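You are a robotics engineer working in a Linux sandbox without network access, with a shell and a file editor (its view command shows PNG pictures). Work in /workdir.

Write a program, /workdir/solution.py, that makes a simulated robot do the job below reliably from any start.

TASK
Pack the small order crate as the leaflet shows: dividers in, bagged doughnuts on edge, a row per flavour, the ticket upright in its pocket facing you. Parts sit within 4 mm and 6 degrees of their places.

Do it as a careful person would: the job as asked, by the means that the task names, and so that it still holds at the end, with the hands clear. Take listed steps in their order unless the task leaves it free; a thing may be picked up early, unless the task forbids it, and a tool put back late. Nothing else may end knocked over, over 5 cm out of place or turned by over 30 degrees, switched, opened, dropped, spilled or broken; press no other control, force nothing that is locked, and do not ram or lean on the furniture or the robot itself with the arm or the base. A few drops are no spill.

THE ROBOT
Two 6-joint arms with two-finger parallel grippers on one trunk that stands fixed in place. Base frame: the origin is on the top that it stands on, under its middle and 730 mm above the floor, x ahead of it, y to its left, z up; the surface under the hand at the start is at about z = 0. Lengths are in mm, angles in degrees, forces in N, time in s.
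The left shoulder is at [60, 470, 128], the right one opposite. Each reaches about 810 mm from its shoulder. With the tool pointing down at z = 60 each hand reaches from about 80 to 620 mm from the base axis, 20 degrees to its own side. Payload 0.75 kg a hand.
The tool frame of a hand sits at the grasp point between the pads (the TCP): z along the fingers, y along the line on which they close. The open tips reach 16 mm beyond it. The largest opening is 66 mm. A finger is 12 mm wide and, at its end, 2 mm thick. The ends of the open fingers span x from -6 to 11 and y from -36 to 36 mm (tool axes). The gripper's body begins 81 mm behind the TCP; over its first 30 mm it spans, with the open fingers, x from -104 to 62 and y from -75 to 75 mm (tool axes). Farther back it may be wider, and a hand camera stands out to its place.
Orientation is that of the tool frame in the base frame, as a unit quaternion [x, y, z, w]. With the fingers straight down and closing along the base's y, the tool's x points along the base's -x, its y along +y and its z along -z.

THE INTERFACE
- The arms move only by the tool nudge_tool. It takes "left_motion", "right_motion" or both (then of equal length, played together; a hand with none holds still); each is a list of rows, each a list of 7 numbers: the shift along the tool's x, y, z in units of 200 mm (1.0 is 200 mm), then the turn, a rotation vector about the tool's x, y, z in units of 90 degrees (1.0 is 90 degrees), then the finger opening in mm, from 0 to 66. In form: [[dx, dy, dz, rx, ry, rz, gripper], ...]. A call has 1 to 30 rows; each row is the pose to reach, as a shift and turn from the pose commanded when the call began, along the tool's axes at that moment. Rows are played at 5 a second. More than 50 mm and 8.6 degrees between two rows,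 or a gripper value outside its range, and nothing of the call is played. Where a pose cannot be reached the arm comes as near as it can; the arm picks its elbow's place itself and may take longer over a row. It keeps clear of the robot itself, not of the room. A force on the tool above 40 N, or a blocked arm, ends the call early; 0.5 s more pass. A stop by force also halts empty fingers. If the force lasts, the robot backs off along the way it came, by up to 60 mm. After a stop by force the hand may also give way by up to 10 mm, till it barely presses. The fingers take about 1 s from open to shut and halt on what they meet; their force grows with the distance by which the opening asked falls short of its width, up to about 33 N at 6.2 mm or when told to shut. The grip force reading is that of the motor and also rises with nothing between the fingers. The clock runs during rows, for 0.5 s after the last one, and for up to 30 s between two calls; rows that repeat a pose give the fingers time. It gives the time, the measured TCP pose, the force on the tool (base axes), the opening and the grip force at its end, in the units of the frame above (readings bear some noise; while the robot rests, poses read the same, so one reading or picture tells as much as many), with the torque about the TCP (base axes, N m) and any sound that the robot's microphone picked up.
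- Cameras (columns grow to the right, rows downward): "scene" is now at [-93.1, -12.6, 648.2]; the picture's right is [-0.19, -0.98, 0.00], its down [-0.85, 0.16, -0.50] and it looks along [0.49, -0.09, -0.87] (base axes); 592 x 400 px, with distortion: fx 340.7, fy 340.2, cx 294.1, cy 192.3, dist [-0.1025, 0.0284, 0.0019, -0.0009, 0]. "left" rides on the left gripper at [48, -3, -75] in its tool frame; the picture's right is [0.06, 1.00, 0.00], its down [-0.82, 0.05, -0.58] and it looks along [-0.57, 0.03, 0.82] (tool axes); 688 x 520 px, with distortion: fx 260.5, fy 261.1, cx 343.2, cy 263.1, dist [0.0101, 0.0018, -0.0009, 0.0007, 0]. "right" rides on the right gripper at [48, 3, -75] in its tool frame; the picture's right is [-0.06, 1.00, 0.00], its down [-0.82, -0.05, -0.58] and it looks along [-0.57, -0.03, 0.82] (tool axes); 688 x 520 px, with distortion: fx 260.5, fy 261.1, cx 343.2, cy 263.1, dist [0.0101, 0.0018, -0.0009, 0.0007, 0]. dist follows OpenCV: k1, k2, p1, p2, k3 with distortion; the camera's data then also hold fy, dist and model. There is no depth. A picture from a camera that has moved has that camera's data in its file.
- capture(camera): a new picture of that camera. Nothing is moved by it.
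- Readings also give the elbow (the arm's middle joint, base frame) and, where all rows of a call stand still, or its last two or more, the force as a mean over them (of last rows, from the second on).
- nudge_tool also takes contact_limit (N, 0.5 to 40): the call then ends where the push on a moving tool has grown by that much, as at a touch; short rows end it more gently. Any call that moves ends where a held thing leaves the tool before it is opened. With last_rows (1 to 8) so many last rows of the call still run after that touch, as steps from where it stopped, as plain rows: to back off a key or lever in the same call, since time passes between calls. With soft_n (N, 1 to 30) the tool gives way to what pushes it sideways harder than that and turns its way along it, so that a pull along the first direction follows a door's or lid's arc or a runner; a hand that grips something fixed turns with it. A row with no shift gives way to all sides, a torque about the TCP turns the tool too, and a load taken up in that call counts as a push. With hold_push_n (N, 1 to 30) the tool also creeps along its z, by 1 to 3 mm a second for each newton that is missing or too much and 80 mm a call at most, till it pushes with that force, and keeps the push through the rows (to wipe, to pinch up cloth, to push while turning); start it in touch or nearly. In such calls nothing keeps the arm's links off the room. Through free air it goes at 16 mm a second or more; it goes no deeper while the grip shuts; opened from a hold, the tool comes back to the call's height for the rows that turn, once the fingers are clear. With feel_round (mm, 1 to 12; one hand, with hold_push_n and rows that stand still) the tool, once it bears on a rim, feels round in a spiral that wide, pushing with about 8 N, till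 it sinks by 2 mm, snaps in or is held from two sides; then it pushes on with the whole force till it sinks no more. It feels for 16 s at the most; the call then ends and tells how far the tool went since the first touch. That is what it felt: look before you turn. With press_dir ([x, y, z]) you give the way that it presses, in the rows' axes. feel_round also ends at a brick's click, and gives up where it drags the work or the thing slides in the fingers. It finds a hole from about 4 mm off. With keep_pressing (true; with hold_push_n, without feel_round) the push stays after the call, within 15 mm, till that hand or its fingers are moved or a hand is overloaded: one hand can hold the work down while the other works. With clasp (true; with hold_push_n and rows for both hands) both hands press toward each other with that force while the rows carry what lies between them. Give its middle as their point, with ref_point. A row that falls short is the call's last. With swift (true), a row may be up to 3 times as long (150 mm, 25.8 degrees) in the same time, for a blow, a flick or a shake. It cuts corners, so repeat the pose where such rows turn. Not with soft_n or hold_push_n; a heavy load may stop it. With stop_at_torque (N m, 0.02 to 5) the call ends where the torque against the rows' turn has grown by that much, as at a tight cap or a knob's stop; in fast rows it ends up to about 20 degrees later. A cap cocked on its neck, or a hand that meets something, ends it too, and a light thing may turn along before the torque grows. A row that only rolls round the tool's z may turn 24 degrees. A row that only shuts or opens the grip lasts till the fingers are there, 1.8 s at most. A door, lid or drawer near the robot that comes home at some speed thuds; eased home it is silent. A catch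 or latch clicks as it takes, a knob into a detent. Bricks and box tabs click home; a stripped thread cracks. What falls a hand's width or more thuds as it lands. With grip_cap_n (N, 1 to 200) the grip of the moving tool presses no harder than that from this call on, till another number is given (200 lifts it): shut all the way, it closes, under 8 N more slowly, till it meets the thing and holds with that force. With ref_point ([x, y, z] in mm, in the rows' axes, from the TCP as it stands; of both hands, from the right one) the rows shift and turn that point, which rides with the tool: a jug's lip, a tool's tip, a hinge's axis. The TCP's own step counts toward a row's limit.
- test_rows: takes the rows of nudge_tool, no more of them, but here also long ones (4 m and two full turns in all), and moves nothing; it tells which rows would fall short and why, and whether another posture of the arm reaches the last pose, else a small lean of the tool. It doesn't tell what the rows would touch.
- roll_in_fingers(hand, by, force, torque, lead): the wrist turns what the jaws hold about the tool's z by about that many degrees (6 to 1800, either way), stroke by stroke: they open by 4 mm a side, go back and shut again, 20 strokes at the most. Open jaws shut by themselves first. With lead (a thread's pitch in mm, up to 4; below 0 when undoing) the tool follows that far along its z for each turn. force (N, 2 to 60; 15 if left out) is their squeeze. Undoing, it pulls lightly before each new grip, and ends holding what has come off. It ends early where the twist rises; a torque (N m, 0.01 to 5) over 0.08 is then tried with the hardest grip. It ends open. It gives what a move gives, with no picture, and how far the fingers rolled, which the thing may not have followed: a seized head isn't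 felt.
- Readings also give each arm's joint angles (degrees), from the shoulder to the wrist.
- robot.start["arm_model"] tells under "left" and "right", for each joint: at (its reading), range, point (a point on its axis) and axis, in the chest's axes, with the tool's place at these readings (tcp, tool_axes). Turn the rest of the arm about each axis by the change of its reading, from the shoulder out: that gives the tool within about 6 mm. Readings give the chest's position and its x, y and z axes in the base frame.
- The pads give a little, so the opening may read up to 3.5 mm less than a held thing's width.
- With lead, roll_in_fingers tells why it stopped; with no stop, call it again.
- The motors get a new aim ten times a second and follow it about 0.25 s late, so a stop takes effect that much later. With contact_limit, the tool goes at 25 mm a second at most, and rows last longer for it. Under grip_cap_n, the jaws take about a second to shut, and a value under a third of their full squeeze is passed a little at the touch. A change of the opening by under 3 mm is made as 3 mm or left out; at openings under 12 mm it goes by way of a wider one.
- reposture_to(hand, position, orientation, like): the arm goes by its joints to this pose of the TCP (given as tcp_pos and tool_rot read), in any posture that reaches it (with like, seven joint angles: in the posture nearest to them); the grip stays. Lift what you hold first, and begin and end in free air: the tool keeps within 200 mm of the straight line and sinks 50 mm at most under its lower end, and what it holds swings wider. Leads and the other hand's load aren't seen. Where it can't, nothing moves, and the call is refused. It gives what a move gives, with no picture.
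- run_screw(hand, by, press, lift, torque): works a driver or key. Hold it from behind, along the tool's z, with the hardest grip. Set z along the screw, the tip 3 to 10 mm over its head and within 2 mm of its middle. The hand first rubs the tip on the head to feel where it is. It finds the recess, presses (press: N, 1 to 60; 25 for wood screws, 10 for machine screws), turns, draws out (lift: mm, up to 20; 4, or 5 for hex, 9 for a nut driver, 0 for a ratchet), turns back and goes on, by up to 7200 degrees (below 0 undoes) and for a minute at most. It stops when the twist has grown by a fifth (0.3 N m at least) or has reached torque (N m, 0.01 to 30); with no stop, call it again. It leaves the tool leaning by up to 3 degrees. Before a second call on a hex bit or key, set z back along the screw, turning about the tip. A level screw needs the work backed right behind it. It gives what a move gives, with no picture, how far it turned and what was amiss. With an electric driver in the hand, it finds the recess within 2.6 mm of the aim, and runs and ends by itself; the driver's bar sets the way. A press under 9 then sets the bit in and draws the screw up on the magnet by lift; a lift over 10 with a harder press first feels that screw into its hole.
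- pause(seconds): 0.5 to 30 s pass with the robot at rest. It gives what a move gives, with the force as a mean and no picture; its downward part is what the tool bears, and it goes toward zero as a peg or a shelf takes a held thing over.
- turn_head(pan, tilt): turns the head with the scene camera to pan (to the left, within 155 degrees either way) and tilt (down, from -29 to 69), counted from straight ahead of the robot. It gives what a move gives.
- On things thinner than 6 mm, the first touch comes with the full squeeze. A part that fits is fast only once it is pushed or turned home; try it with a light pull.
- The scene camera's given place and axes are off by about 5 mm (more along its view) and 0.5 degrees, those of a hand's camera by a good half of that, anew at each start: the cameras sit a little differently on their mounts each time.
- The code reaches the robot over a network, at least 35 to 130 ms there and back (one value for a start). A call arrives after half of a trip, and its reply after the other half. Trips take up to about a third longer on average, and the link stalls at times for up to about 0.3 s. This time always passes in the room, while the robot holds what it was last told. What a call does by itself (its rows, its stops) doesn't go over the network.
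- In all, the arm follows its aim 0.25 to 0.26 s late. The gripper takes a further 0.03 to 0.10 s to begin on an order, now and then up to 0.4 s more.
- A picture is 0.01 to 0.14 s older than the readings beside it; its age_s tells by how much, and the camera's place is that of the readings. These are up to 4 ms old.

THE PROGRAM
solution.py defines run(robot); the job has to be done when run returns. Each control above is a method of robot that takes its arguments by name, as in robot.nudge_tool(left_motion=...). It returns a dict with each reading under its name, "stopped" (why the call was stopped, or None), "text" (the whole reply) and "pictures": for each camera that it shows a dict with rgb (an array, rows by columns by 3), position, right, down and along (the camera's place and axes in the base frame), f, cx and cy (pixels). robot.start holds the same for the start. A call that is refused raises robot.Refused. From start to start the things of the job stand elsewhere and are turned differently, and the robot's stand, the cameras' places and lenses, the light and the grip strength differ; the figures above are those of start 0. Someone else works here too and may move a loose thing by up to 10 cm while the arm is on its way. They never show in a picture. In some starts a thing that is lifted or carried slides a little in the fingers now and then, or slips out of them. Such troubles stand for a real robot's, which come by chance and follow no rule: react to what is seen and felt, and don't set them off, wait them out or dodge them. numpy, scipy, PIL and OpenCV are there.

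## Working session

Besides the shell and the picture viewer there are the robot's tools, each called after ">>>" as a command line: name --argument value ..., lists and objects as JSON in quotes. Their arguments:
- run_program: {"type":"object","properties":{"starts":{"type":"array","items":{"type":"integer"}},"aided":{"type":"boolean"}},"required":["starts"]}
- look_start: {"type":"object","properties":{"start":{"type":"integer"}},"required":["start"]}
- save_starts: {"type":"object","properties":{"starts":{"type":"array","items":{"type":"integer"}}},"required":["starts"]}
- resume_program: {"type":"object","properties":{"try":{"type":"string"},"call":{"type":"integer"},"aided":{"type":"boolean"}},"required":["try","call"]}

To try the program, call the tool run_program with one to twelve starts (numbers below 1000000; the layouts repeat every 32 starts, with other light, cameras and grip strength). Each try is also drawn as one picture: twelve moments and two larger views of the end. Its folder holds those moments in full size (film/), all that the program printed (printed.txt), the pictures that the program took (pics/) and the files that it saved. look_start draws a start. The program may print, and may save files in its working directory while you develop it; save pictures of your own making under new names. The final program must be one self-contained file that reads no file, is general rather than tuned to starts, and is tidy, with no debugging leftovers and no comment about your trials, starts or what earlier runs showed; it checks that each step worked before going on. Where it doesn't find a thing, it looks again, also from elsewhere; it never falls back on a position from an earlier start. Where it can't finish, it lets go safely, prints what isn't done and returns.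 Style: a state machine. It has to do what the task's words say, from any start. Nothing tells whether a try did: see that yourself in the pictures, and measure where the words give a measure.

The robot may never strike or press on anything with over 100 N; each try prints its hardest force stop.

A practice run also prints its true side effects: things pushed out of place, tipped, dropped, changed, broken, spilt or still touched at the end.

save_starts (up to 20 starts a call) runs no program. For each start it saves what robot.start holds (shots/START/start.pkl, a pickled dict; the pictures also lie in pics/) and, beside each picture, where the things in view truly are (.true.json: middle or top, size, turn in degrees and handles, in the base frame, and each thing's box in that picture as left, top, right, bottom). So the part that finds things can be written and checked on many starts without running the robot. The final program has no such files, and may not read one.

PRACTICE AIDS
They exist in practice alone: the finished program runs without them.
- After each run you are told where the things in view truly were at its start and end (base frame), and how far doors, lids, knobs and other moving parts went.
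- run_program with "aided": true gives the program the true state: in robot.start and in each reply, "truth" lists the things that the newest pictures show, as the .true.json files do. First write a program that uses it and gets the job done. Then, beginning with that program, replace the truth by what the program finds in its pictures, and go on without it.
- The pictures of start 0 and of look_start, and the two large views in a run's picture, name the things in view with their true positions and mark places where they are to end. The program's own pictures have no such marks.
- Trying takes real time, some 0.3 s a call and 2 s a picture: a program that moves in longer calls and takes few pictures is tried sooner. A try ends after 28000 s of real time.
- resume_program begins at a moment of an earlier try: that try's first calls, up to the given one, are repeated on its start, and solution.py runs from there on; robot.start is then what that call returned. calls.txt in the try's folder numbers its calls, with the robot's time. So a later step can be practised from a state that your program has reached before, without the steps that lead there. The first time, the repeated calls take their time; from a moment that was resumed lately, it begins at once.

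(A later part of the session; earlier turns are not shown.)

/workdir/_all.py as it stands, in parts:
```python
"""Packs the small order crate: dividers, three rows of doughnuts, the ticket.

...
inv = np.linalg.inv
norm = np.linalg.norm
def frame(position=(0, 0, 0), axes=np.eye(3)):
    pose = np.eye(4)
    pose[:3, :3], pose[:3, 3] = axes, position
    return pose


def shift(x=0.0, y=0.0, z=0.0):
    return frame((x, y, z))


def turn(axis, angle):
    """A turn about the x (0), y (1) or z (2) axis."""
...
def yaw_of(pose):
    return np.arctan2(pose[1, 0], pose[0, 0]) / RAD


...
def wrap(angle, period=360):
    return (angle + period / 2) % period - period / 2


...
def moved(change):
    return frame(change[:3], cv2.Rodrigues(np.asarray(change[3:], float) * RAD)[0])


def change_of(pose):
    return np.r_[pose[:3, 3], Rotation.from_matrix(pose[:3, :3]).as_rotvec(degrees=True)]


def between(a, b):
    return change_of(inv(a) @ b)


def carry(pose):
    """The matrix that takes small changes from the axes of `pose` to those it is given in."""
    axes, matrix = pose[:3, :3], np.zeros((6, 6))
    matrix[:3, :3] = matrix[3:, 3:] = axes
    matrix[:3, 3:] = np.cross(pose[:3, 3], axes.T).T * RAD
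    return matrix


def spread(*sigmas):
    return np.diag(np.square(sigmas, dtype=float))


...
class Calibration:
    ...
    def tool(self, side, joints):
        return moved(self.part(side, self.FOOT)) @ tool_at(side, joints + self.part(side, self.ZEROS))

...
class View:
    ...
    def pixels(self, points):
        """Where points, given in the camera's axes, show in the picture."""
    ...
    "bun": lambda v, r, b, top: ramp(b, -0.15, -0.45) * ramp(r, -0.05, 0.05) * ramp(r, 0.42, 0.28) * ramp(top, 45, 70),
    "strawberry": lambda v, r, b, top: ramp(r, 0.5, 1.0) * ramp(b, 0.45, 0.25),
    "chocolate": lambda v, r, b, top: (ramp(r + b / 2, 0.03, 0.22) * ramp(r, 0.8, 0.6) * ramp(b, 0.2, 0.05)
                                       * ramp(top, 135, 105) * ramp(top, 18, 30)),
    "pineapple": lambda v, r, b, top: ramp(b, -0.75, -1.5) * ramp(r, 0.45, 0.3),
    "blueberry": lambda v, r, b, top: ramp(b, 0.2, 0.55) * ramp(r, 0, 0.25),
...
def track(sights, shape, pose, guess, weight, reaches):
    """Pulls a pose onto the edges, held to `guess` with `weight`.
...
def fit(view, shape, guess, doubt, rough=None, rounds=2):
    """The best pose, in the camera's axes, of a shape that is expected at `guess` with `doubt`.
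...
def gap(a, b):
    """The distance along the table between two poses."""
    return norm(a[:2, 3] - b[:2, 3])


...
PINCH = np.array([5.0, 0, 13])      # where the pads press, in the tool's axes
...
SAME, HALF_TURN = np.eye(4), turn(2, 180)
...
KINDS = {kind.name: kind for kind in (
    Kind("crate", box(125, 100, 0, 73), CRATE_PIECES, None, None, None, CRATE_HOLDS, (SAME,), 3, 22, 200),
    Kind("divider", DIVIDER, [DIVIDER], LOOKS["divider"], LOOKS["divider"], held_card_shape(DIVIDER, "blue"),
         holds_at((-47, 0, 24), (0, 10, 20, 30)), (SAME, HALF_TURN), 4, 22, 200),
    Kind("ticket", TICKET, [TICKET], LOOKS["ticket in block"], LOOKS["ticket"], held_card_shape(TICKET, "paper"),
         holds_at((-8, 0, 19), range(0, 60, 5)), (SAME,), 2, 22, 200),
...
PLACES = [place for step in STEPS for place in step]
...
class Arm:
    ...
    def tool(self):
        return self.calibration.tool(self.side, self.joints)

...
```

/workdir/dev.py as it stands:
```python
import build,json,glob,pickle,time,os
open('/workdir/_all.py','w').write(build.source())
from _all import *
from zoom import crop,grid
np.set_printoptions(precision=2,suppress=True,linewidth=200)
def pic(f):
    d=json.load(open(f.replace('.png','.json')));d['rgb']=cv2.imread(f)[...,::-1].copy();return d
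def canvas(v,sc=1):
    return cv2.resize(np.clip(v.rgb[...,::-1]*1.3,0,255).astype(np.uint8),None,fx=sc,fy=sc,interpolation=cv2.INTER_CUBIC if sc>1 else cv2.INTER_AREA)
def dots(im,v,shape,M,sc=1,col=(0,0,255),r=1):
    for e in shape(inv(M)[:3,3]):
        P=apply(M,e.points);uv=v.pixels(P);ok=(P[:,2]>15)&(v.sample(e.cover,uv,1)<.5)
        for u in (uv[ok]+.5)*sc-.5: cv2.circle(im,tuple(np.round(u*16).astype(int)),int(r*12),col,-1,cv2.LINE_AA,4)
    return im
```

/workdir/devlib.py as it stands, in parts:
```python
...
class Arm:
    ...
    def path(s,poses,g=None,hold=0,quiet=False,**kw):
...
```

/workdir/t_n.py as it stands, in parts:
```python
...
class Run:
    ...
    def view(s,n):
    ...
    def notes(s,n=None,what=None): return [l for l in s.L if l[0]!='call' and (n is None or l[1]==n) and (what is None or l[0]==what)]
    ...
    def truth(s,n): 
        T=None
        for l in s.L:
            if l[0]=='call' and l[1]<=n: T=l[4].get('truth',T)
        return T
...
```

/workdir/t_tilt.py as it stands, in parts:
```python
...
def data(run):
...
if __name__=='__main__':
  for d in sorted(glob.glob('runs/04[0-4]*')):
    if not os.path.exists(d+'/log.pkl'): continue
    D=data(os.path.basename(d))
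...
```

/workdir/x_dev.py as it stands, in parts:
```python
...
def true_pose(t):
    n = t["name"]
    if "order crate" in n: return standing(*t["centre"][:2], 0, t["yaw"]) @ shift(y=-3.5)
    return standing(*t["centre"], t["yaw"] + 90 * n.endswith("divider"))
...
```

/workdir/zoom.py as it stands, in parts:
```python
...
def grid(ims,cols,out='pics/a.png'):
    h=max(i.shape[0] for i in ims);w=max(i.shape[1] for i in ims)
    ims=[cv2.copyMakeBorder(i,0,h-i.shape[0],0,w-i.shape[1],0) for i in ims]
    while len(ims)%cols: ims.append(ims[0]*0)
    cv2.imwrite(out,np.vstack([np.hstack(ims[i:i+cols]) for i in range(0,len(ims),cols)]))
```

```bash
cd /workdir && export OMP_NUM_THREADS=1 OPENBLAS_NUM_THREADS=1 && cat > t_tilt2.py <<'E'
from t_tilt import *
out=[]
for d in sorted(glob.glob('runs/04[0-4]*')):
    if not os.path.exists(d+'/log.pkl'): continue
    D=data(os.path.basename(d))
    if D is None: continue
    R,n,views,crates=D
    T=R.truth(n)
    C=[true_pose(t) for t in T if 'order crate' in t['name']][0]
    ch=R.notes(n,'check')
    for place,l in zip(PLACES,ch):
        k=place.kind
        TT=[t for t in T if k.name+' doughnut' in t['name'] or t['name'].endswith(k.name)]
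        t=min(TT,key=lambda t:gap(true_pose(t),C@place.pose)); P=true_pose(t)
        if abs(wrap(yaw_of(P)-yaw_of(C@place.pose)))>90: P=P@HALF_TURN
        true=between(C@place.pose,P); true[3]=t['tilt']
        single=between(l[6],l[5][0])
        sights=[(v,inv(v.pose)@c@place.pose) for v,c in zip(views,crates)]
        W=inv(spread(3,3,3,3,8,4))
        fits=[track(sights,k.packed_look.shape,moved(single)@turn(1,a)@shift(z=abs(a)/2),SAME,W,(14,8,5,3,2,2) if a else (5,3,2,2)) for a in (0,-10,10,-20,20)]
        f=max(fits,key=lambda f:f.score)
        W=inv(spread(3,3,.5,.3,.3,4))
        g=track(sights,k.packed_look.shape,moved(single),SAME,W,(5,3,2,2))
        out.append((os.path.basename(d),place.name,k.name,true,single,change_of(f.pose),change_of(g.pose),f.score-g.score))
pickle.dump(out,open('/tmp/tilt.pkl','wb'))
for name in ('divider','strawberry','chocolate','pineapple','ticket'):
    o=[x for x in out if x[2]==name]
    for j,lab in ((4,'single'),(5,'joint6'),(6,'joint3')):
        e=np.array([x[j]-x[3] for x in o]); print(name,lab,'mean',e.mean(0),'sd',e.std(0),'max',abs(e).max(0))
for x in out:
    if abs(x[3][5])>3.5 or norm(x[3][:2])>3 or x[3][3]>1: print(x[0],x[1],'true',x[3],'single',x[4][[0,1,5]],'j6',x[5],'j3',x[6][[0,1,5]])
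E
python t_tilt2.py
```

```text
divider single mean [ 0.34 -0.11 -0.7   0.   -0.   -0.04] sd [0.71 0.55 0.   0.   0.   0.14] max [1.55 1.04 0.7  0.   0.   0.68]
divider joint6 mean [ 0.35  0.24 -1.26  0.47  1.03  0.3 ] sd [0.55 1.01 0.37 1.27 0.7  0.33] max [1.49 2.62 1.9  3.41 2.79 1.16]
divider joint3 mean [ 0.5  -0.15 -0.75  0.04  0.01 -0.02] sd [0.62 0.49 0.04 0.08 0.01 0.08] max [1.35 0.95 0.83 0.28 0.03 0.16]
strawberry single mean [-0.27  0.21 -0.7  -0.    0.    0.08] sd [0.46 0.53 0.   0.   0.   0.62] max [1.34 1.71 0.7  0.   0.   1.53]
strawberry joint6 mean [ 0.23  0.15 -0.68  0.05 -1.05  0.11] sd [0.78 0.53 0.47 0.42 0.93 0.62] max [1.87 1.5  1.48 0.96 2.93 1.69]
strawberry joint3 mean [-0.32  0.14 -0.7   0.   -0.01  0.08] sd [0.45 0.54 0.02 0.01 0.01 0.6 ] max [1.28 1.59 0.74 0.02 0.03 1.38]
chocolate single mean [-0.08  0.32 -0.7  -0.    0.    0.53] sd [0.49 0.74 0.   0.   0.   0.92] max [1.37 2.61 0.7  0.   0.   5.17]
chocolate joint6 mean [ 1.13  0.39 -0.97  0.21 -2.17  0.54] sd [0.86 0.62 0.46 0.4  1.37 0.69] max [3.1  1.79 1.91 1.26 4.75 3.09]
chocolate joint3 mean [-0.04  0.41 -0.7   0.   -0.01  0.54] sd [0.47 0.7  0.01 0.01 0.01 0.74] max [1.17 2.47 0.73 0.02 0.02 3.21]
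pineapple single mean [ 0.2  -0.11 -0.7  -0.   -0.    0.2 ] sd [0.5  0.68 0.   0.   0.   0.75] max [1.19 2.11 0.7  0.   0.   1.89]
pineapple joint6 mean [-0.31  0.01 -0.79  0.06  0.85  0.42] sd [0.96 0.67 0.38 0.43 1.62 0.65] max [2.29 2.08 1.86 1.33 3.38 2.24]
pineapple joint3 mean [ 0.19 -0.02 -0.7  -0.    0.    0.19] sd [0.46 0.66 0.01 0.01 0.01 0.69] max [1.06 1.99 0.72 0.02 0.03 1.95]
ticket single mean [ 0.37  0.04 -0.69 -1.56 -0.    0.04] sd [1.05 0.57 2.66 5.33 0.   0.26] max [ 3.51  1.52 11.   22.    0.    0.62]
ticket joint6 mean [ 0.19  0.34 -0.4  -0.31  0.47  0.16] sd [1.15 0.95 2.66 5.66 0.6  0.51] max [ 3.38  2.28 10.57 20.53  1.41  1.09]
ticket joint3 mean [ 0.31 -0.   -0.7  -1.53 -0.   -0.09] sd [0.98 0.61 2.65 5.34 0.01 0.23] max [ 3.03  1.53 10.97 22.    0.02  0.57]
043_start21 the far strawberry doughnut true [ 3.   0.5  0.7  0.   0.  -0. ] single [ 2.19  0.72 -0.32] j6 [ 1.13  1.08 -0.66  0.53  1.03 -0.29] j3 [ 2.03  0.66 -0.57]
043_start28 the middle chocolate doughnut true [-2.   2.5  0.7  0.   0.   0. ] single [-1.54  1.31  0.6 ] j6 [ 1.1   2.21 -0.1   0.08 -4.75 -0.03] j3 [-1.5   2.04  0.05]
043_start28 the far pineapple doughnut true [0.  3.5 0.7 0.  0.  0. ] single [1.09 1.39 0.68] j6 [ 1.57  1.42  0.69 -0.23 -1.11  0.77] j3 [1.06 1.51 0.81]
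044_start104 the middle chocolate doughnut true [-2.27 -0.35  0.7   0.    0.   -6.  ] single [-0.9  -0.4  -0.83] j6 [ 0.14  0.09 -0.29  0.37 -2.72 -2.91] j3 [-1.1   0.14 -2.79]
044_start114 the ticket true [-3.   0.9 11.  22.   0.   0. ] single [0.51 1.46 0.23] j6 [0.38 0.7  0.43 1.47 0.36 0.03] j3 [ 0.03  1.72 -0.08]
044_start121 the near pineapple doughnut true [ 3.  -0.5  0.7  0.   0.   0. ] single [ 2.99 -0.92 -0.07] j6 [ 2.71 -0.55  0.48  1.23 -0.1  -0.08] j3 [ 2.75 -0.98 -0.  ]
044_start121 the ticket true [-1.  -0.1  0.   3.   0.   0. ] single [-0.54  1.42  0.07] j6 [-0.82  1.13  0.61  0.19  0.73  0.3 ] j3 [-0.87  1.43 -0.02]
044_start122 the near chocolate doughnut true [ 1.9  -2.54  0.7   0.    0.    0.  ] single [ 2.36 -1.83 -0.07] j6 [ 0.36 -2.1   0.06  0.58  3.27 -0.31] j3 [ 2.28 -2.12 -0.12]
```

```bash
cd /workdir && export OMP_NUM_THREADS=1 OPENBLAS_NUM_THREADS=1 && grep -n "chocolate\|TROUBLE" runs/044_start104/notes.txt | grep -v "^[0-9]*:      " | cut -c1-190 | head -40; cat > t_z.py <<'E'
from t_tilt import *
R,n,views,crates=data('044_start104')
place=PLACES[6];print(place.name)
last=None
for l in R.L:
    if l[0]=='call' and 'truth' in l[4]:
        T=l[4]['truth'];C=[true_pose(t) for t in T if 'order crate' in t['name']]
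        if not C: continue
        for t in T:
            if 'chocolate' in t['name'] and gap(true_pose(t),C[0]@place.pose)<15:
                d=np.round(change_of(inv(C[0]@place.pose)@true_pose(t))[:3]).tolist(),round(wrap(t['yaw']-yaw_of(C[0]),180)),t['tilt']
                if d!=last: print(l[1],l[2],d)
                last=d
ims=[]
for v,c in zip(views,crates):
    sc=4;im=canvas(v,sc);P=inv(v.pose)@c@place.pose
    u=v.pixels(P[:3,3][None]+0)[0]*sc
    a=crop0=im[int(u[1])-250:int(u[1])+250,int(u[0])-330:int(u[0])+330].copy()
    dots(im,v,place.kind.packed_look.shape,P,sc,(255,0,0),2)
    ims+= [a,im[int(u[1])-250:int(u[1])+250,int(u[0])-330:int(u[0])+330]]
grid(ims,2)
E
python t_z.py
```

```text
145:[235] TROUBLE align: the right arm was stopped (stopped: stopped in row 6 (right hand): the held thing left the tool; the commanded pose is now the measured one)
180:[311] plan chocolate [133.7  74.4] right lean 0 True grasp rest 1 cost 0.1 the middle chocolate doughnut true-err [-0.6 -1.6  0.  -0.6] tilt 0
192:[340] check the middle chocolate doughnut 0.53 score 0.41 [ 2.8 -0.2  0.7] true-err [-2.9 -0.4 -0.7  0. ] tilt 0
193:[340] plan chocolate [272.5 419.9] left lean 10 True grasp rest 1 cost 0.1 the near chocolate doughnut true-err [-0.4  3.1  0.   5.9] tilt 0
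205:[373] check the near chocolate doughnut 0.45 score 0.37 [ 0.4 -1.6 -0.1] true-err [ 0.4  1.6 -0.7  0. ] tilt 0
206:[373] plan chocolate [ 190.8 -376.5] right lean -12 True grasp rest 1 cost 0.2 the far chocolate doughnut true-err [-2.8  1.3  0.  -4.6] tilt 0
218:[401] check the far chocolate doughnut 0.47 score 0.41 [-0.9  0.   0.4] true-err [ 1.2  0.3 -0.9  0. ] tilt 0
237:[444] TROUBLE align: the right arm was stopped (stopped: stopped in row 30 (right hand): the held thing left the tool; the commanded pose is now the measured one)
256:[501] TROUBLE align: the right arm was stopped (stopped: stopped in row 10 (right hand): the held thing left the tool; the commanded pose is now the measured one)
280:[550] TROUBLE grasp: the pineapple is not where it was
321:[631] check the near chocolate doughnut 0.59 score 0.51 [-0.2 -1.6 -0. ] true-err [ 0.3  1.7 -0.7 -0. ] tilt 0
322:[631] check the middle chocolate doughnut 0.45 score 0.36 [-0.9 -0.4 -0.8] true-err [ 2.5  0.3 -0.9  6. ] tilt 0
323:[631] check the far chocolate doughnut 0.46 score 0.37 [-1.4  0.7  0.7] true-err [ 2.2  0.3 -0.7 -0. ] tilt 0
the middle chocolate doughnut
325 nudge_tool ([-0.0, -1.0, 103.0], 0, 0)
329 nudge_tool ([6.0, 7.0, 103.0], 0, 1)
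330 nudge_tool ([1.0, -2.0, 81.0], 1, 1)
331 nudge_tool ([6.0, 8.0, 103.0], 1, 1)
332 nudge_tool ([2.0, 0.0, 83.0], 1, 1)
333 nudge_tool ([2.0, 0.0, 64.0], 1, 1)
335 nudge_tool ([3.0, -1.0, 1.0], 0, 1)
336 nudge_tool ([3.0, 0.0, 1.0], 0, 1)
337 nudge_tool ([3.0, 0.0, 1.0], 0, 0)
444 nudge_tool ([-1.0, -0.0, 1.0], -6, 0)
621 nudge_tool ([-2.0, -0.0, 1.0], -6, 0)
```

View /workdir/pics/a.png

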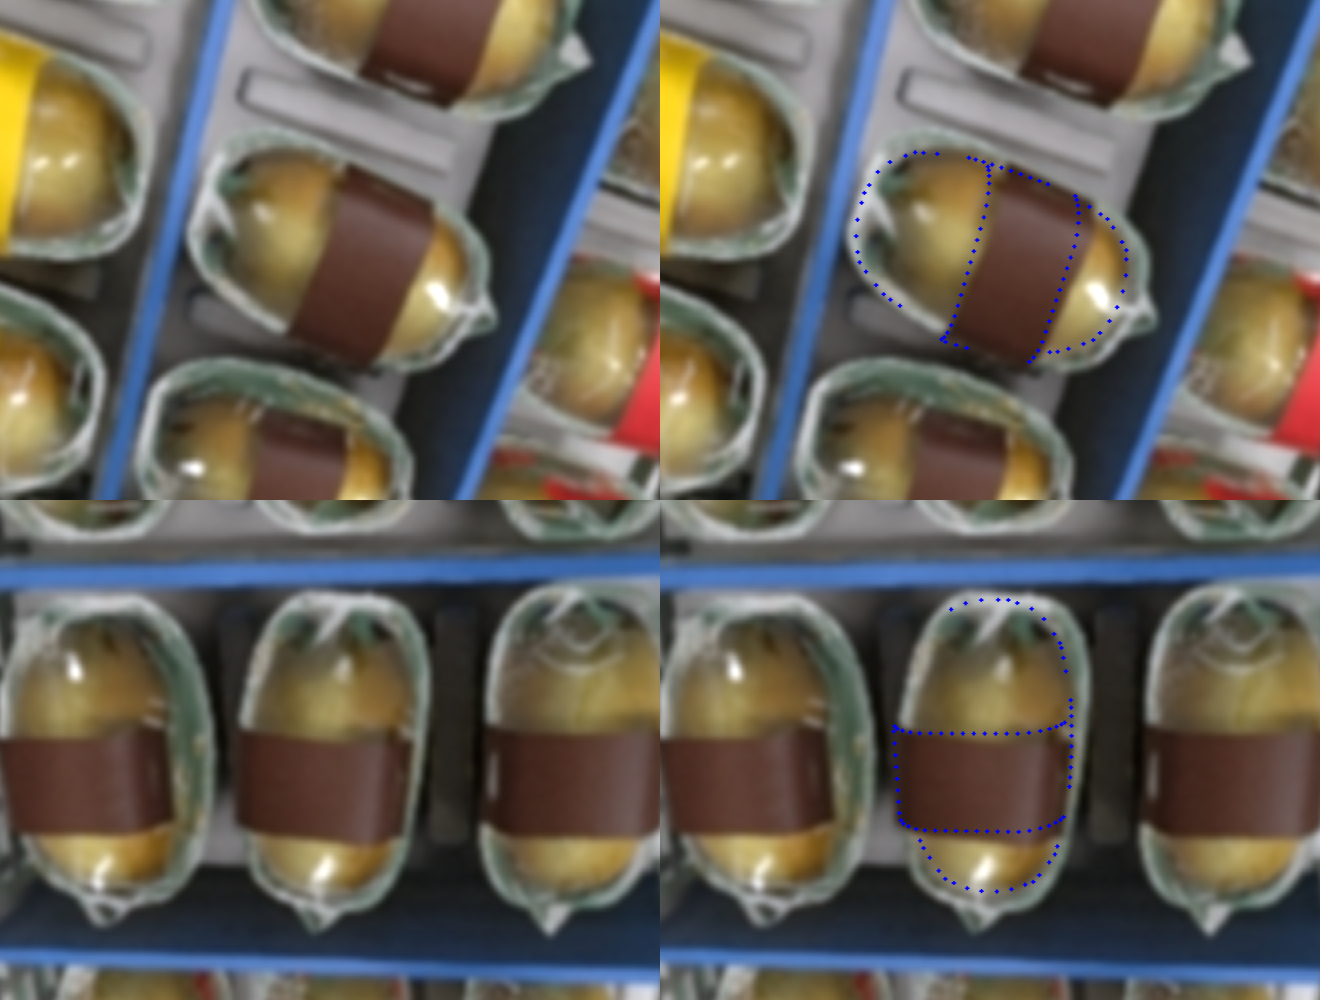

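```bash
cd /workdir && export OMP_NUM_THREADS=1 OPENBLAS_NUM_THREADS=1 && cat > t_tilt2.py <<'E'
from t_tilt import *
out=[]
for d in sorted(glob.glob('runs/04[0-4]*'))+sorted(glob.glob('runs/03[3-9]*')):
    if not os.path.exists(d+'/log.pkl'): continue
    try: D=data(os.path.basename(d))
    except Exception as e: print(d,e); continue
    if D is None: continue
    R,n,views,crates=D
    T=R.truth(n)
    if not T: continue
    C=[true_pose(t) for t in T if 'order crate' in t['name']][0]
    ch=R.notes(n,'check')
    for place,l in zip(PLACES,ch):
        k=place.kind
        TT=[t for t in T if k.name+' doughnut' in t['name'] or t['name'].endswith(k.name)]
        if not TT: continue
        t=min(TT,key=lambda t:gap(true_pose(t),C@place.pose)); P=true_pose(t)
        if abs(wrap(yaw_of(P)-yaw_of(C@place.pose)))>90: P=P@HALF_TURN
        true=between(C@place.pose,P); true[3]=t['tilt']
        single=between(l[6],l[5][0])
        sights=[(v,inv(v.pose)@c@place.pose) for v,c in zip(views,crates)]
        W=inv(spread(8,8,.5,.3,.3,20))
        g=max((track(sights,k.packed_look.shape,moved(single)@turn(2,a),SAME,W,(5,3,2,2,2)) for a in (0,-6,6)),key=lambda f:f.score)
        W=inv(spread(8,8,6,6,20,20))
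        fits=[track(sights,k.packed_look.shape,turn(1,a)@shift(z=abs(a)/2),SAME,W,(8,5,3,2,2)) for a in range(-30,31,5)]+[track(sights,k.packed_look.shape,g.pose,SAME,W,(3,2,2))]
        f=max(fits,key=lambda f:f.score)
        out.append((os.path.basename(d),place.name,k.name,true,single,change_of(f.pose),change_of(g.pose),f.score-g.score))
pickle.dump(out,open('/tmp/tilt.pkl','wb'))
print(len(out)/12)
for name in ('divider','strawberry','chocolate','pineapple','ticket'):
    o=[x for x in out if x[2]==name and x[3][3]<5]
    for j,lab in ((4,'single'),(5,'joint6'),(6,'joint3')):
        e=np.array([x[j]-x[3] for x in o]); print(name,lab,'mean',e.mean(0).round(1),'sd',e.std(0).round(1),'max',abs(e).max(0).round(1))
    print('gain',np.percentile([x[7] for x in o],[50,90,100]))
for x in out:
    if abs(x[3][5])>2.5 or norm(x[3][:2])>3.2 or x[3][3]>1 or abs(x[6][5])>2.5: print(x[0],x[1],'true',x[3].round(1),'single',x[4][[0,1,5]].round(1),'j6',x[5].round(1),'j3',x[6][[0,1,5]].round(1),round(x[7]))
E
python t_tilt2.py
```

```text
28.0
divider single mean [ 0.4 -0.1 -0.7 -0.   0.  -0.1] sd [0.7 0.5 0.  0.  0.  0.2] max [1.8 1.  0.7 0.  0.  0.9]
divider joint6 mean [ 0.5  0.3 -1.8  0.3  0.4  0.1] sd [0.9 1.1 1.  1.6 3.9 1.5] max [ 4.   2.7  4.   3.7 10.4  4.1]
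divider joint3 mean [ 0.2 -0.1 -0.7  0.   0.  -0. ] sd [1.  0.5 0.  0.1 0.  0.2] max [2.6 1.1 0.8 0.3 0.  1. ]
gain [ 17.    86.13 116.97]
strawberry single mean [-0.3  0.3 -0.7 -0.  -0.   0.1] sd [0.5 0.5 0.  0.  0.  0.6] max [1.7 1.7 0.7 0.  0.  1.5]
strawberry joint6 mean [ 0.6  0.2 -0.5  0.2 -1.6  0.5] sd [0.9 0.7 0.6 0.9 1.2 1.1] max [2.3 1.5 1.8 2.2 4.1 3.3]
strawberry joint3 mean [-0.4  0.2 -0.7  0.  -0.   0.4] sd [0.5 0.5 0.  0.  0.  1. ] max [1.5 1.7 0.7 0.  0.  4.4]
gain [ 3.97  8.94 12.54]
chocolate single mean [-0.1  0.3 -0.7 -0.  -0.   0.4] sd [0.5 0.7 0.  0.  0.  0.8] max [1.4 2.6 0.7 0.  0.  5.2]
chocolate joint6 mean [-0.2  0.7 -1.5  1.1 -0.2  0.7] sd [2.6 1.3 1.1 1.8 4.2 0.9] max [5.3 5.2 4.7 7.6 7.4 3.5]
chocolate joint3 mean [-0.1  0.4 -0.7  0.  -0.   0.6] sd [0.4 0.7 0.  0.  0.  0.7] max [1.2 2.6 0.7 0.  0.  2.5]
gain [13.14 21.24 34.15]
pineapple single mean [ 0.1 -0.2 -0.7 -0.  -0.   0.1] sd [0.5 0.7 0.  0.  0.  0.7] max [1.2 2.1 0.7 0.  0.  1.9]
pineapple joint6 mean [-0.1  0.3 -1.2  0.6  0.6  0.4] sd [1.4 1.1 1.2 1.8 2.2 1. ] max [4.  4.2 4.2 6.5 6.1 4.5]
pineapple joint3 mean [ 0.1 -0.1 -0.7 -0.   0.   0.2] sd [0.4 0.7 0.  0.  0.  1. ] max [1.2 1.8 0.7 0.  0.  4.4]
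gain [ 9.91 16.06 23.15]
ticket single mean [ 0.1 -0.  -0.  -0.1 -0.   0.1] sd [0.7 0.5 0.  0.6 0.  0.3] max [1.6 1.5 0.  3.  0.  0.8]
ticket joint6 mean [0.1 0.  0.7 1.1 0.3 0.1] sd [0.7 1.1 0.7 2.4 0.9 0.6] max [1.7 3.2 2.2 4.4 1.9 1.3]
ticket joint3 mean [ 0.1 -0.1 -0.  -0.1 -0.  -0.1] sd [0.7 0.5 0.  0.6 0.  0.3] max [1.5 1.6 0.1 3.  0.  0.7]
gain [36.55 51.43 55.57]
043_start12 the far pineapple doughnut true [-0.1 -0.2  0.7  0.   0.  -1. ] single [-0.4 -0.4  0.6] j6 [ 1.3 -0.5 -0.  -0.9 -3.  -0.5] j3 [-0.6 -0.7  3.4] 11
043_start21 the middle strawberry doughnut true [1.  1.5 0.7 0.  0.  0. ] single [ 0.3  1.1 -0.2] j6 [ 0.2  0.3  0.1 -2.   0.3  1.9] j3 [0.2 1.2 4.4] 3
043_start28 the middle chocolate doughnut true [-2.   2.5  0.7  0.   0.   0. ] single [-1.5  1.3  0.6] j6 [ 0.5  3.8 -1.2  3.5 -4.2  0.9] j3 [-1.5  2.2 -0.2] 34
043_start28 the near pineapple doughnut true [ 1.   1.5  0.7  0.   0.  -1. ] single [ 0.8  0.4 -2. ] j6 [-0.2  0.9 -1.6 -0.3  2.3 -1.5] j3 [ 0.9  0.4 -2.6] 4
043_start28 the far pineapple doughnut true [0.  3.5 0.7 0.  0.  0. ] single [1.1 1.4 0.7] j6 [ 2.7  2.  -0.8 -1.2 -2.4 -0.6] j3 [1.1 1.8 1.4] 8
044_start104 the middle chocolate doughnut true [-2.3 -0.4  0.7  0.   0.  -6. ] single [-0.9 -0.4 -0.8] j6 [-3.3  0.1 -1.2 -0.9  2.6 -4.7] j3 [-1.4  0.1 -4.9] 6
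044_start114 the ticket true [-3.   0.9 11.  22.   0.   0. ] single [0.5 1.5 0.2] j6 [ -3.8   0.8   9.2  -0.8 -22.2   0.2] j3 [ 1.4  1.7 -0.1] 44
044_start121 the ticket true [-1.  -0.1  0.   3.   0.   0. ] single [-0.5  1.4  0.1] j6 [-0.9  1.3  0.4  0.2  0.8  0.4] j3 [-0.9  1.5 -0. ] 3
044_start126 the far pineapple doughnut true [-0.1 -0.8  0.7  0.   0.   0. ] single [-0.3 -0.3  0.1] j6 [ 0.4 -0.8 -0.5 -0.8 -1.4  3.3] j3 [-0.2 -1.   2.8] 9
034_start19 the near strawberry doughnut true [-2.   3.   0.7  0.   0.   0. ] single [-1.5  2.3  0.5] j6 [-1.9  1.9 -0.9 -1.1 -0.6  1.4] j3 [-1.8  2.6  0.6] 0
034_start24 the middle strawberry doughnut true [ 1.1 -1.9  0.7  0.   0.   1. ] single [ 0.4 -1.1  0.8] j6 [ 0.3 -1.6 -0.5 -0.7 -0.6  3. ] j3 [ 0.4 -1.5  2.8] 1
034_start26 the far pineapple doughnut true [-0.1  0.1  0.7  0.   0.   0. ] single [-0.   0.5  0.5] j6 [ 0.1 -0.  -0.2 -0.8 -0.2  2.7] j3 [-0.   0.1  2.7] 2
```

```bash
cd /workdir && export OMP_NUM_THREADS=1 OPENBLAS_NUM_THREADS=1 && cat t_heldstat.py | head -30; for d in runs/04[0-4]*; do [ -f $d/notes.txt ] && grep -A8 "plan ticket" $d/notes.txt | grep -m1 held | cut -c1-110 | sed "s|^|$(basename $d) $(grep -m1 'plan ticket' $d/notes.txt | grep -o '\(left\|right\) lean [-0-9]*') |"; done; cat > t_z.py <<'E'
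from t_n import *
R=Run('044_start114')
ims=[]
for n in (418,):
    v=R.view(n);l=R.notes(n,'held')[0];guess=l[6]
    shape=KINDS['ticket'].held_shape
    hold=[h for h in KINDS['ticket'].holds][8]
    pinch=hold.tool@frame(PINCH)
    for play in ((.7,.2,.7,.3,.4,.3),(6,.2,.7,.3,.4,.3),(6,.2,2,.3,.4,.3),(6,.5,2,.5,.4,.5)):
        f=fit(v,shape,guess,carry(pinch)@spread(*play)@carry(pinch).T,rounds=3);print(play,f.share,f.score,between(guess,f.pose))
    for P in (guess,f.pose,l[5][0]):
        sc=3.3;im=canvas(v,sc);dots(im,v,shape,P,sc,(0,255,255),2);ims.append(im[0:int(300*sc),int(310*sc):int(390*sc)])
cv2.imwrite('pics/a.png',np.hstack(ims))
E
python t_z.py
```

```text
import glob,re,sys,collections,numpy as np
S=collections.defaultdict(list);F=collections.defaultdict(list);C=collections.defaultdict(list)
for run in sys.argv[1].split(','):
  for d in sorted(glob.glob('runs/%s*'%run)):
    k=None
    for l in open(d+'/notes.txt'):
        m=re.match(r'\[\d+\] (\w+) (.*)',l)
        if not m: continue
        w,r=m.groups()
        if w=='plan': k=r.split()[0]
        if w=='held': S[k].append(float(r.split()[0]))
        if w=='feet': F[k].append(max(map(float,r.strip('[] \n').split())))
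        if w=='check': C[re.sub('the (near|middle|far|left|right) ','',r.split(' 0.')[0])].append(float(re.search(r'score (\S+)',r).group(1)))
np.set_printoptions(precision=2,suppress=True,linewidth=200)
for n,D in (('held',S),('feet',F),('check',C)):
  for k,v in D.items(): v=np.sort(v); print(n,k,len(v),v[:6],np.median(v).round(2),v[-6:])
040_start7 left lean 40 [504] held 0.74 [-0.1 -0.   0. ] slid +0.0 [-0.1 -0.1  0. ] true-err [ 0.1  1.4  0.  -0.8] tilt 0
043_start12 left lean 15 [468] held 0.87 [-0.3 -0.4  0.1] slid +0.2 [-0.3 -0.4  0. ] true-err [ 0.1  1.6  0.  -0.3] tilt 0
043_start21 left lean 5 [554] held 0.95 [-0.3 -0.4  0.1] slid +0.2 [-0.4 -0.4 -0. ] true-err [-3.  -5.   0.   0.7] tilt 0
043_start23 right lean 50 [810] held 0.68 [-0.4  0.  -0. ] slid -0.3 [-0.4  0.1 -0.1] true-err [ 1.   2.2  0.  -0.8] tilt 0
043_start28 right lean 30 [602] held 0.80 [-0.3  0.5  0.1] slid +0.3 [-1.4  0.9  0. ] true-err [-2.3  2.7  0.   0.4] tilt 0
044_start101 left lean 30 [390] held 0.62 [-0.3 -0.2  0.1] slid +3.6 [6.3 3.4 0. ] true-err [-0.6 -0.1  0.  -0.1] tilt 0
044_start104 left lean 20 [608] held 0.97 [ 0.1  0.2 -0. ] slid -0.0 [ 0.2  0.2 -0. ] true-err [ 0.7  7.9  0.  -0.9] tilt 0
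044_start105 left lean 30 [433] held 0.59 [-0.1 -0.2  0. ] slid +9.4 [-1.1 -0.3 -0. ] true-err [-0.4 -0.7  0.   0.3] tilt 1
044_start110 left lean 0 [375] held 0.73 [ 0.4 -0.  -0.1] slid +1.6 [ 0.6 -0.1 -0. ] true-err [-2.  -0.7  0.  -0.4] tilt 0
044_start114 right lean 40 [418] held 0.76 [-1.  -5.6 19.9] slid +15.5 [-1.  -5.6 19.9] true-err [-0.5 -2.  -2.   0.4] tilt 0
044_start116 left lean 10 [429] held 0.93 [ 0.2  0.1 -0.1] slid +0.0 [ 0.3  0.2 -0. ] true-err [ 0.   3.7  0.  -0.2] tilt 0
044_start121 left lean 30 [377] held 0.57 [-0.3 -0.2  0.1] slid -0.6 [ 0.6  0.4 -0. ] true-err [-0.6  0.3  0.  -0.2] tilt 0
044_start122 left lean 30 [367] held 0.57 [-2.9 -1.7  0. ] slid +9.0 [-2.9 -1.7  0. ] true-err [ 1.4 -2.   0.   0.1] tilt 0
044_start126 left lean 45 [374] held 0.58 [-0.1 -0.2  0.1] slid -0.1 [-0.2 -0.3  0. ] true-err [-0.4  1.8  0.  -1. ] tilt 0
044_start96 left lean 40 [395] held 0.87 [-0.1  0.1 -0. ] slid -0.0 [-0.1  0.1 -0. ] true-err [-1.5 -1.3  0.  -0.1] tilt 0
044_start99 left lean 45 [379] held 0.87 [0.4 0.  0. ] slid +0.5 [0.5 0.1 0.1] true-err [-0.7 -4.3 -0.   0.1] tilt 0
(0.7, 0.2, 0.7, 0.3, 0.4, 0.3) 0.13616074128503203 -3.1882151986617724 [ 0.    0.01 -0.    0.01  0.    0.01]
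(6, 0.2, 0.7, 0.3, 0.4, 0.3) 0.5674732705153117 8.559948039491667 [ 3.31 -0.02  3.04 -0.    0.03 -0.02]
(6, 0.2, 2, 0.3, 0.4, 0.3) 0.9159699119750708 18.054552672342503 [-0.68  0.01  2.24  0.01  0.03  0.  ]
(6, 0.5, 2, 0.5, 0.4, 0.5) 0.9190006699014324 18.13940054985446 [-0.68  0.02  2.24  0.02  0.03  0.01]
```

View /workdir/pics/a.png

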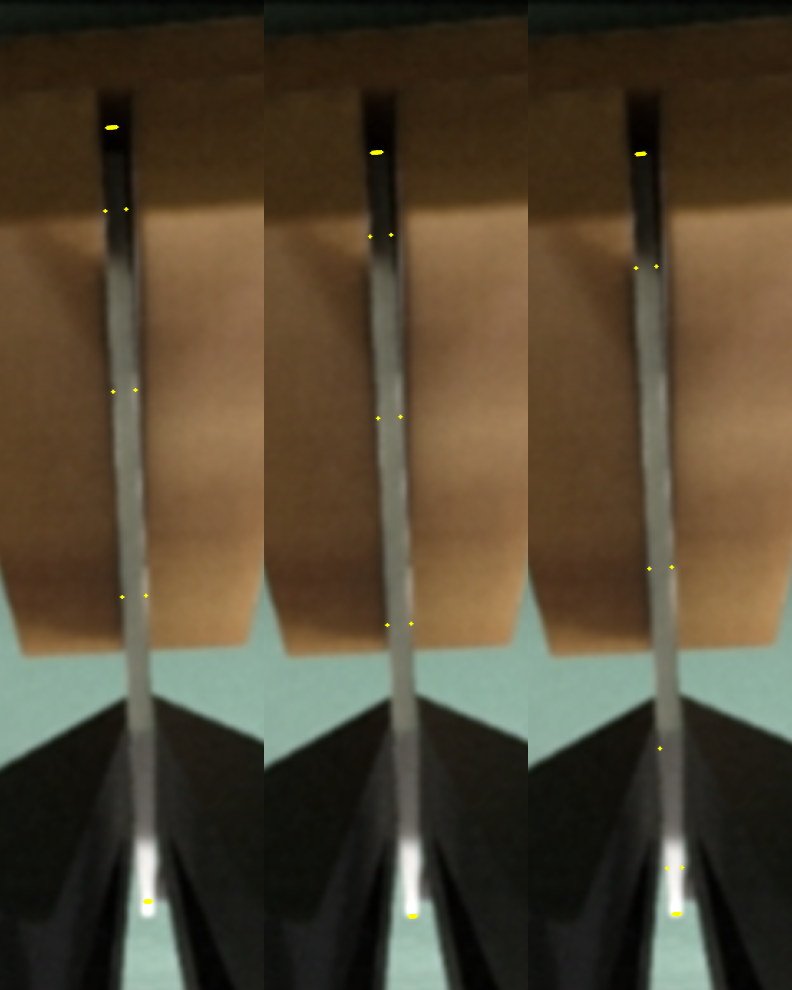

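```bash
cd /workdir && export OMP_NUM_THREADS=1 OPENBLAS_NUM_THREADS=1 && cp -r parts parts_v4 && cat > t_z.py <<'E'
from t_n import *
for d in sorted(glob.glob('runs/04[0-4]*')):
    if not os.path.exists(d+'/log.pkl'): continue
    R=Run(os.path.basename(d))
    out=[]
    for kind in ('ticket','divider'):
        H=[l for l in R.notes(what='held') if l[7]==kind]
        if not H: continue
        l=H[0];v=R.view(l[1]);guess=l[6];shape=KINDS[kind].held_shape
        pinch=frame(KINDS[kind].holds[0].tool[:3,3]*[1,0,1])
        still=fit(v,shape,guess,carry(pinch)@spread(.7,.2,.7,.3,.4,.3)@carry(pinch).T,rounds=3)
        f=fit(v,shape,guess,carry(pinch)@spread(6,.2,1.5,.3,.4,.3)@carry(pinch).T,rounds=3)
        out.append('%s old %s new %.2f %+.0f %s'%(kind,between(guess,l[5][0])[[0,2,4]].round(1),f.share,f.score-still.score,between(guess,f.pose)[[0,2,4]].round(1)))
    print(os.path.basename(d),*out)
E
python t_z.py
```

```text
040_start12 divider old [-0.  -0.1  0. ] new 0.83 +10 [ 4.7 -1.5  0.2]
040_start21 divider old [ 0.1 -0.3 -0.1] new 0.66 +2 [ 0.1 -0.5 -0. ]
040_start23 divider old [ 0.2 -0.5  0.2] new 0.78 +1 [ 0.3 -0.7  0.1]
040_start7 ticket old [-0.1 -0.   0. ] new 0.83 +3 [ 0.8 -0.2  0. ] divider old [-0.3 -0.5  0.2] new 0.76 +2 [-0.3 -0.8  0.1]
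042_start12
042_start21
042_start23
042_start28
043_start12 ticket old [-0.3 -0.4  0.1] new 0.88 +1 [-4.   1.4  0. ] divider old [-0. -0.  0.] new 0.83 +10 [ 4.4 -1.4  0.2]
043_start21 ticket old [-0.3 -0.4  0.1] new 0.97 +1 [-0.3 -0.5 -0. ] divider old [ 0.3 -0.   0. ] new 0.41 +0 [ 0.4  0.  -0. ]
043_start23 ticket old [-0.4  0.  -0. ] new 0.81 +3 [-0.9 -0.4 -0. ] divider old [ 0.4 -0.5  0.3] new 0.87 +2 [ 0.5 -0.9  0.1]
043_start28 ticket old [-0.3  0.5  0.1] new 0.91 +3 [-6.8 -0.8 -0. ] divider old [ 0.3  0.  -0. ] new 0.93 +0 [ 0.3  0.  -0. ]
044_start101 ticket old [-0.3 -0.2  0.1] new 0.98 +10 [ 0.2 -1.2  0. ] divider old [ 0.3 -0.2 -0.1] new 0.81 +0 [ 0.3 -0.4 -0. ]
044_start104 ticket old [ 0.1  0.2 -0. ] new 0.97 +0 [ 0.1  0.2 -0. ] divider old [ 0.3 -0.   0. ] new 0.45 -0 [ 0.3 -0.  -0. ]
044_start105 ticket old [-0.1 -0.2  0. ] new 0.97 +10 [-1.3  0.1  0. ] divider old [ 0.3 -0.1  0. ] new 0.86 +11 [ 0.1 -1.4  0.2]
044_start110 ticket old [ 0.4 -0.  -0.1] new 0.78 +1 [ 0.6 -0.3 -0. ] divider old [-0.1 -0.  -0. ] new 0.81 +8 [-0.1 -1.4 -0.1]
044_start113 divider old [-0.2 -0.5  0.2] new 0.50 +2 [-1.6 -0.3  0. ]
044_start114 ticket old [-1.  -5.6 19.9] new 0.82 +18 [-4.6  1.3  0.1] divider old [-0.3 -0.4 -0.2] new 0.79 +10 [-0.4 -0.7 -0. ]
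044_start116 ticket old [ 0.2  0.1 -0.1] new 0.93 +0 [ 0.3  0.2 -0. ] divider old [-0.2 -0.1 -0. ] new 0.64 +3 [ 5.6 -0.9 -0. ]
044_start121 ticket old [-0.3 -0.2  0.1] new 0.82 +8 [ 0.2 -1.2  0. ] divider old [-0.1  0.5 -0.2] new 0.81 +11 [-0.2  1.  -0.1]
044_start122 ticket old [-2.9 -1.7  0. ] new 0.78 +6 [-8.4  0.2  0. ] divider old [-0.1 -0.4  0.2] new 0.71 +0 [-0.  -0.6  0.1]
044_start126 ticket old [-0.1 -0.2  0.1] new 0.86 +8 [-5.8  0.3 -0. ] divider old [0.4 0.1 0. ] new 0.81 +10 [ 0.6 -1.3 -0.1]
044_start96 ticket old [-0.1  0.1 -0. ] new 0.88 +0 [-0.2  0.2 -0. ] divider old [ 0.4 -0.4 -0.2] new 0.69 +8 [ 0.4 -0.7 -0. ]
044_start99 ticket old [0.4 0.  0. ] new 0.91 +1 [ 0.8 -0.3  0. ] divider old [-4.4 -0.  -0. ] new 0.44 +11 [-4.5 -0.1  0. ]
```

```bash
cd /workdir && export OMP_NUM_THREADS=1 OPENBLAS_NUM_THREADS=1 && cat > t_z.py <<'E'
from t_n import *
for d in sorted(glob.glob('runs/04[0-4]*'))+sorted(glob.glob('runs/03[3-9]*')):
    if not os.path.exists(d+'/log.pkl'): continue
    R=Run(os.path.basename(d))
    kind='ticket'
    H=[l for l in R.notes(what='held') if l[7]==kind]
    if not H: continue
    l=H[0];v=R.view(l[1]);guess=l[6];shape=KINDS[kind].held_shape
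    pinch=frame(KINDS[kind].holds[0].tool[:3,3]*[1,0,1])
    still=fit(v,shape,guess,carry(pinch)@spread(.7,.2,.7,.3,.4,.3)@carry(pinch).T,rounds=3)
    f=fit(v,shape,guess,carry(pinch)@spread(1.5,.2,1.5,.3,.4,.3)@carry(pinch).T,rounds=3)
    print(os.path.basename(d),'old %s new %.2f %.2f %+.0f %s'%(between(guess,l[5][0])[[0,2,4]].round(1),still.share,f.share,f.score-still.score,between(guess,f.pose)[[0,2,4]].round(1)))
E
python t_z.py
```

```text
040_start7 old [-0.1 -0.   0. ] new 0.74 0.82 +2 [ 0.7 -0.1 -0. ]
043_start12 old [-0.3 -0.4  0.1] new 0.86 0.90 +1 [-0.2 -0.6  0. ]
043_start21 old [-0.3 -0.4  0.1] new 0.95 0.97 +1 [-0.3 -0.5  0. ]
043_start23 old [-0.4  0.  -0. ] new 0.68 0.77 +2 [-0.8 -0.4 -0. ]
043_start28 old [-0.3  0.5  0.1] new 0.80 0.81 +0 [-1.2  1.   0.1]
044_start101 old [-0.3 -0.2  0.1] new 0.62 0.98 +10 [ 0.2 -1.2  0. ]
044_start104 old [ 0.1  0.2 -0. ] new 0.96 0.97 +0 [ 0.1  0.2 -0. ]
044_start105 old [-0.1 -0.2  0. ] new 0.60 0.96 +10 [-1.2 -0.1  0.1]
044_start110 old [ 0.4 -0.  -0.1] new 0.75 0.77 +1 [ 0.6 -0.2 -0. ]
044_start114 old [-1.  -5.6 19.9] new 0.14 0.89 +20 [-0.8  2.   0.1]
044_start116 old [ 0.2  0.1 -0.1] new 0.92 0.93 +0 [ 0.2  0.2 -0. ]
044_start121 old [-0.3 -0.2  0.1] new 0.56 0.82 +7 [ 0.2 -1.2  0. ]
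044_start122 old [-2.9 -1.7  0. ] new 0.56 0.58 +1 [-0.7 -0.4  0. ]
044_start126 old [-0.1 -0.2  0.1] new 0.58 0.57 -0 [-0.  -0.3  0. ]
044_start96 old [-0.1  0.1 -0. ] new 0.87 0.88 +0 [-0.1  0.2 -0. ]
044_start99 old [0.4 0.  0. ] new 0.87 0.91 +1 [ 0.7 -0.2  0. ]
034_start19 old [-0.1 -0.3  0.1] new 0.87 0.97 +3 [ 0.1 -0.8  0. ]
034_start20 old [-0.2 -0.2  0.1] new 0.92 0.93 +0 [-0.3 -0.3  0. ]
034_start24 old [-0.2 -0.1  0. ] new 0.59 0.92 +9 [-0.1 -1.  -0. ]
034_start26 old [-0.5 -0.4  0.1] new 0.60 0.60 +0 [-0.6 -0.5  0. ]
034_start27 old [-0.2 -0.1  0. ] new 0.95 0.95 +0 [-0.2 -0.   0. ]
034_start31 old [-0.1 -0.2  0. ] new 0.85 0.88 +1 [ 0.3 -1.3  0. ]
035_start2 old [ 0.4  0.2 -0.1] new 0.56 0.90 +10 [ 0.9 -0.6 -0. ]
035_start8 old [-2.3 -2.7  3.2] new 0.19 0.19 -0 [-0. -0.  0.]
039_start11 old [-0.   0.1 -0. ] new 0.95 0.94 -0 [-0.1  0.2 -0. ]
039_start22 old [-0.1 -0.3  0.1] new 0.91 0.93 +1 [-0.  -0.4  0. ]
039_start28 old [-0.   0.1  0. ] new 0.56 0.83 +7 [0.5 1.2 0. ]
039_start29 old [-0.4  0.1  0. ] new 0.83 0.90 +1 [-0.6  0.3  0. ]
```

```bash
cd /workdir && export OMP_NUM_THREADS=1 OPENBLAS_NUM_THREADS=1 && grep -A12 "plan ticket" runs/035_start8/notes.txt | cut -c1-150 | head -16; cat > t_z.py <<'E'
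from t_n import *
R=Run('035_start8')
ims=[]
l=[l for l in R.notes(what='held') if l[7]=='ticket'][0];n=l[1];v=R.view(n);guess=l[6]
for k in range(n-4,n+4): print(k,[(np.round(x['centre'],1).tolist(),x.get('tilt')) for x in R.truth(k) if x['name']=='order ticket'])
shape=KINDS['ticket'].held_shape
pinch=frame(KINDS['ticket'].holds[0].tool[:3,3]*[1,0,1])
for play in ((1.5,.2,1.5,.3,.4,.3),(2,.2,2,.3,.4,.3),(2.5,.2,2.5,.3,.4,.3),(2,.2,3,.3,.4,.3)):
    f=fit(v,shape,guess,carry(pinch)@spread(*play)@carry(pinch).T,rounds=3);print(play,f.share,f.score,between(guess,f.pose))
for P in (guess,f.pose,l[5][0]):
    sc=3.;im=canvas(v,sc);dots(im,v,shape,P,sc,(0,255,255),2);ims.append(im[0:int(300*sc),int(310*sc):int(390*sc)])
cv2.imwrite('pics/a.png',np.hstack(ims))
E
python t_z.py
```

```text
[736] plan ticket [263.6 319.6] left lean 25 True grasp rest 1 cost 0.5 the ticket true-err [-0.6  1.6  0.   0.6] tilt 0
[739] part 0.70 score 0.66 [ 3.7  2.2  0.   0.   0.  -1.3] true-err [ 3.1  3.8  0.  -0.7] tilt 0
[742] part 0.70 score 0.67 [-0.3  0.2  0.   0.   0.  -0.1] true-err [ 2.8  4.   0.  -0.8] tilt 0
[747] grasp 0.7
[752] crate left 0.61 [ 0.2 -0.4  0.5 -0.1 -0.1 -0.1]
[752] held 0.95 [-2.3 -2.7  3.2] slid +24.6 [-2.3 -2.7  3.2] true-err [ 3.2  0.7  3.6 -0.9] tilt 1
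[755] hover [-0.2 -0.7 -0.4 -0.1  0.1 -0.1]
[757] held 0.84 [ 4.1 -2.2 -2.4] slid +10.2 [ 4.1 -2.2 -2.4] true-err [ 1.1  0.3  0.7 -0.1] tilt 2
[757] feet [-14.3 -11.2]
[757] entered True [ 3.4 -0.1 12.2  0.  -2.6 -0.1] w 0.7
[759] seated True [ 1.1 -0.1 -1.3  0.2 -0.6  0. ] w 0.7
[764] crate left 0.61 [-1.6 -0.7  0.6 -0.1 -0.   0.5]
[764] check the ticket 0.79 score 0.79 [-0.4  0.3 -0.6] true-err [-0.   0.3  0.3  1. ] tilt 0
748 [([263.0, 321.0, 74.0], 0)]
749 [([262.0, 320.0, 134.0], 0)]
750 [([416.0, -34.0, 144.0], 2)]
751 [([407.0, -58.0, 132.0], 1)]
752 [([407.0, -58.0, 132.0], 1)]
753 [([407.0, -58.0, 132.0], 1)]
754 [([386.0, -65.0, 117.0], 1)]
755 [([391.0, -62.0, 110.0], 2)]
(1.5, 0.2, 1.5, 0.3, 0.4, 0.3) 0.1878927601269841 -1.8051722520636924 [-0.05 -0.01 -0.03 -0.01  0.   -0.02]
(2, 0.2, 2, 0.3, 0.4, 0.3) 0.9493527939219353 19.157419407495848 [-2.78 -0.03 -3.53 -0.03  0.13 -0.01]
(2.5, 0.2, 2.5, 0.3, 0.4, 0.3) 0.9586386638312622 20.295323918440488 [-2.75 -0.02 -3.64 -0.03  0.08 -0.01]
(2, 0.2, 3, 0.3, 0.4, 0.3) 0.9531680448521314 20.109106302663513 [-2.7  -0.02 -3.76 -0.02  0.1  -0.  ]
```

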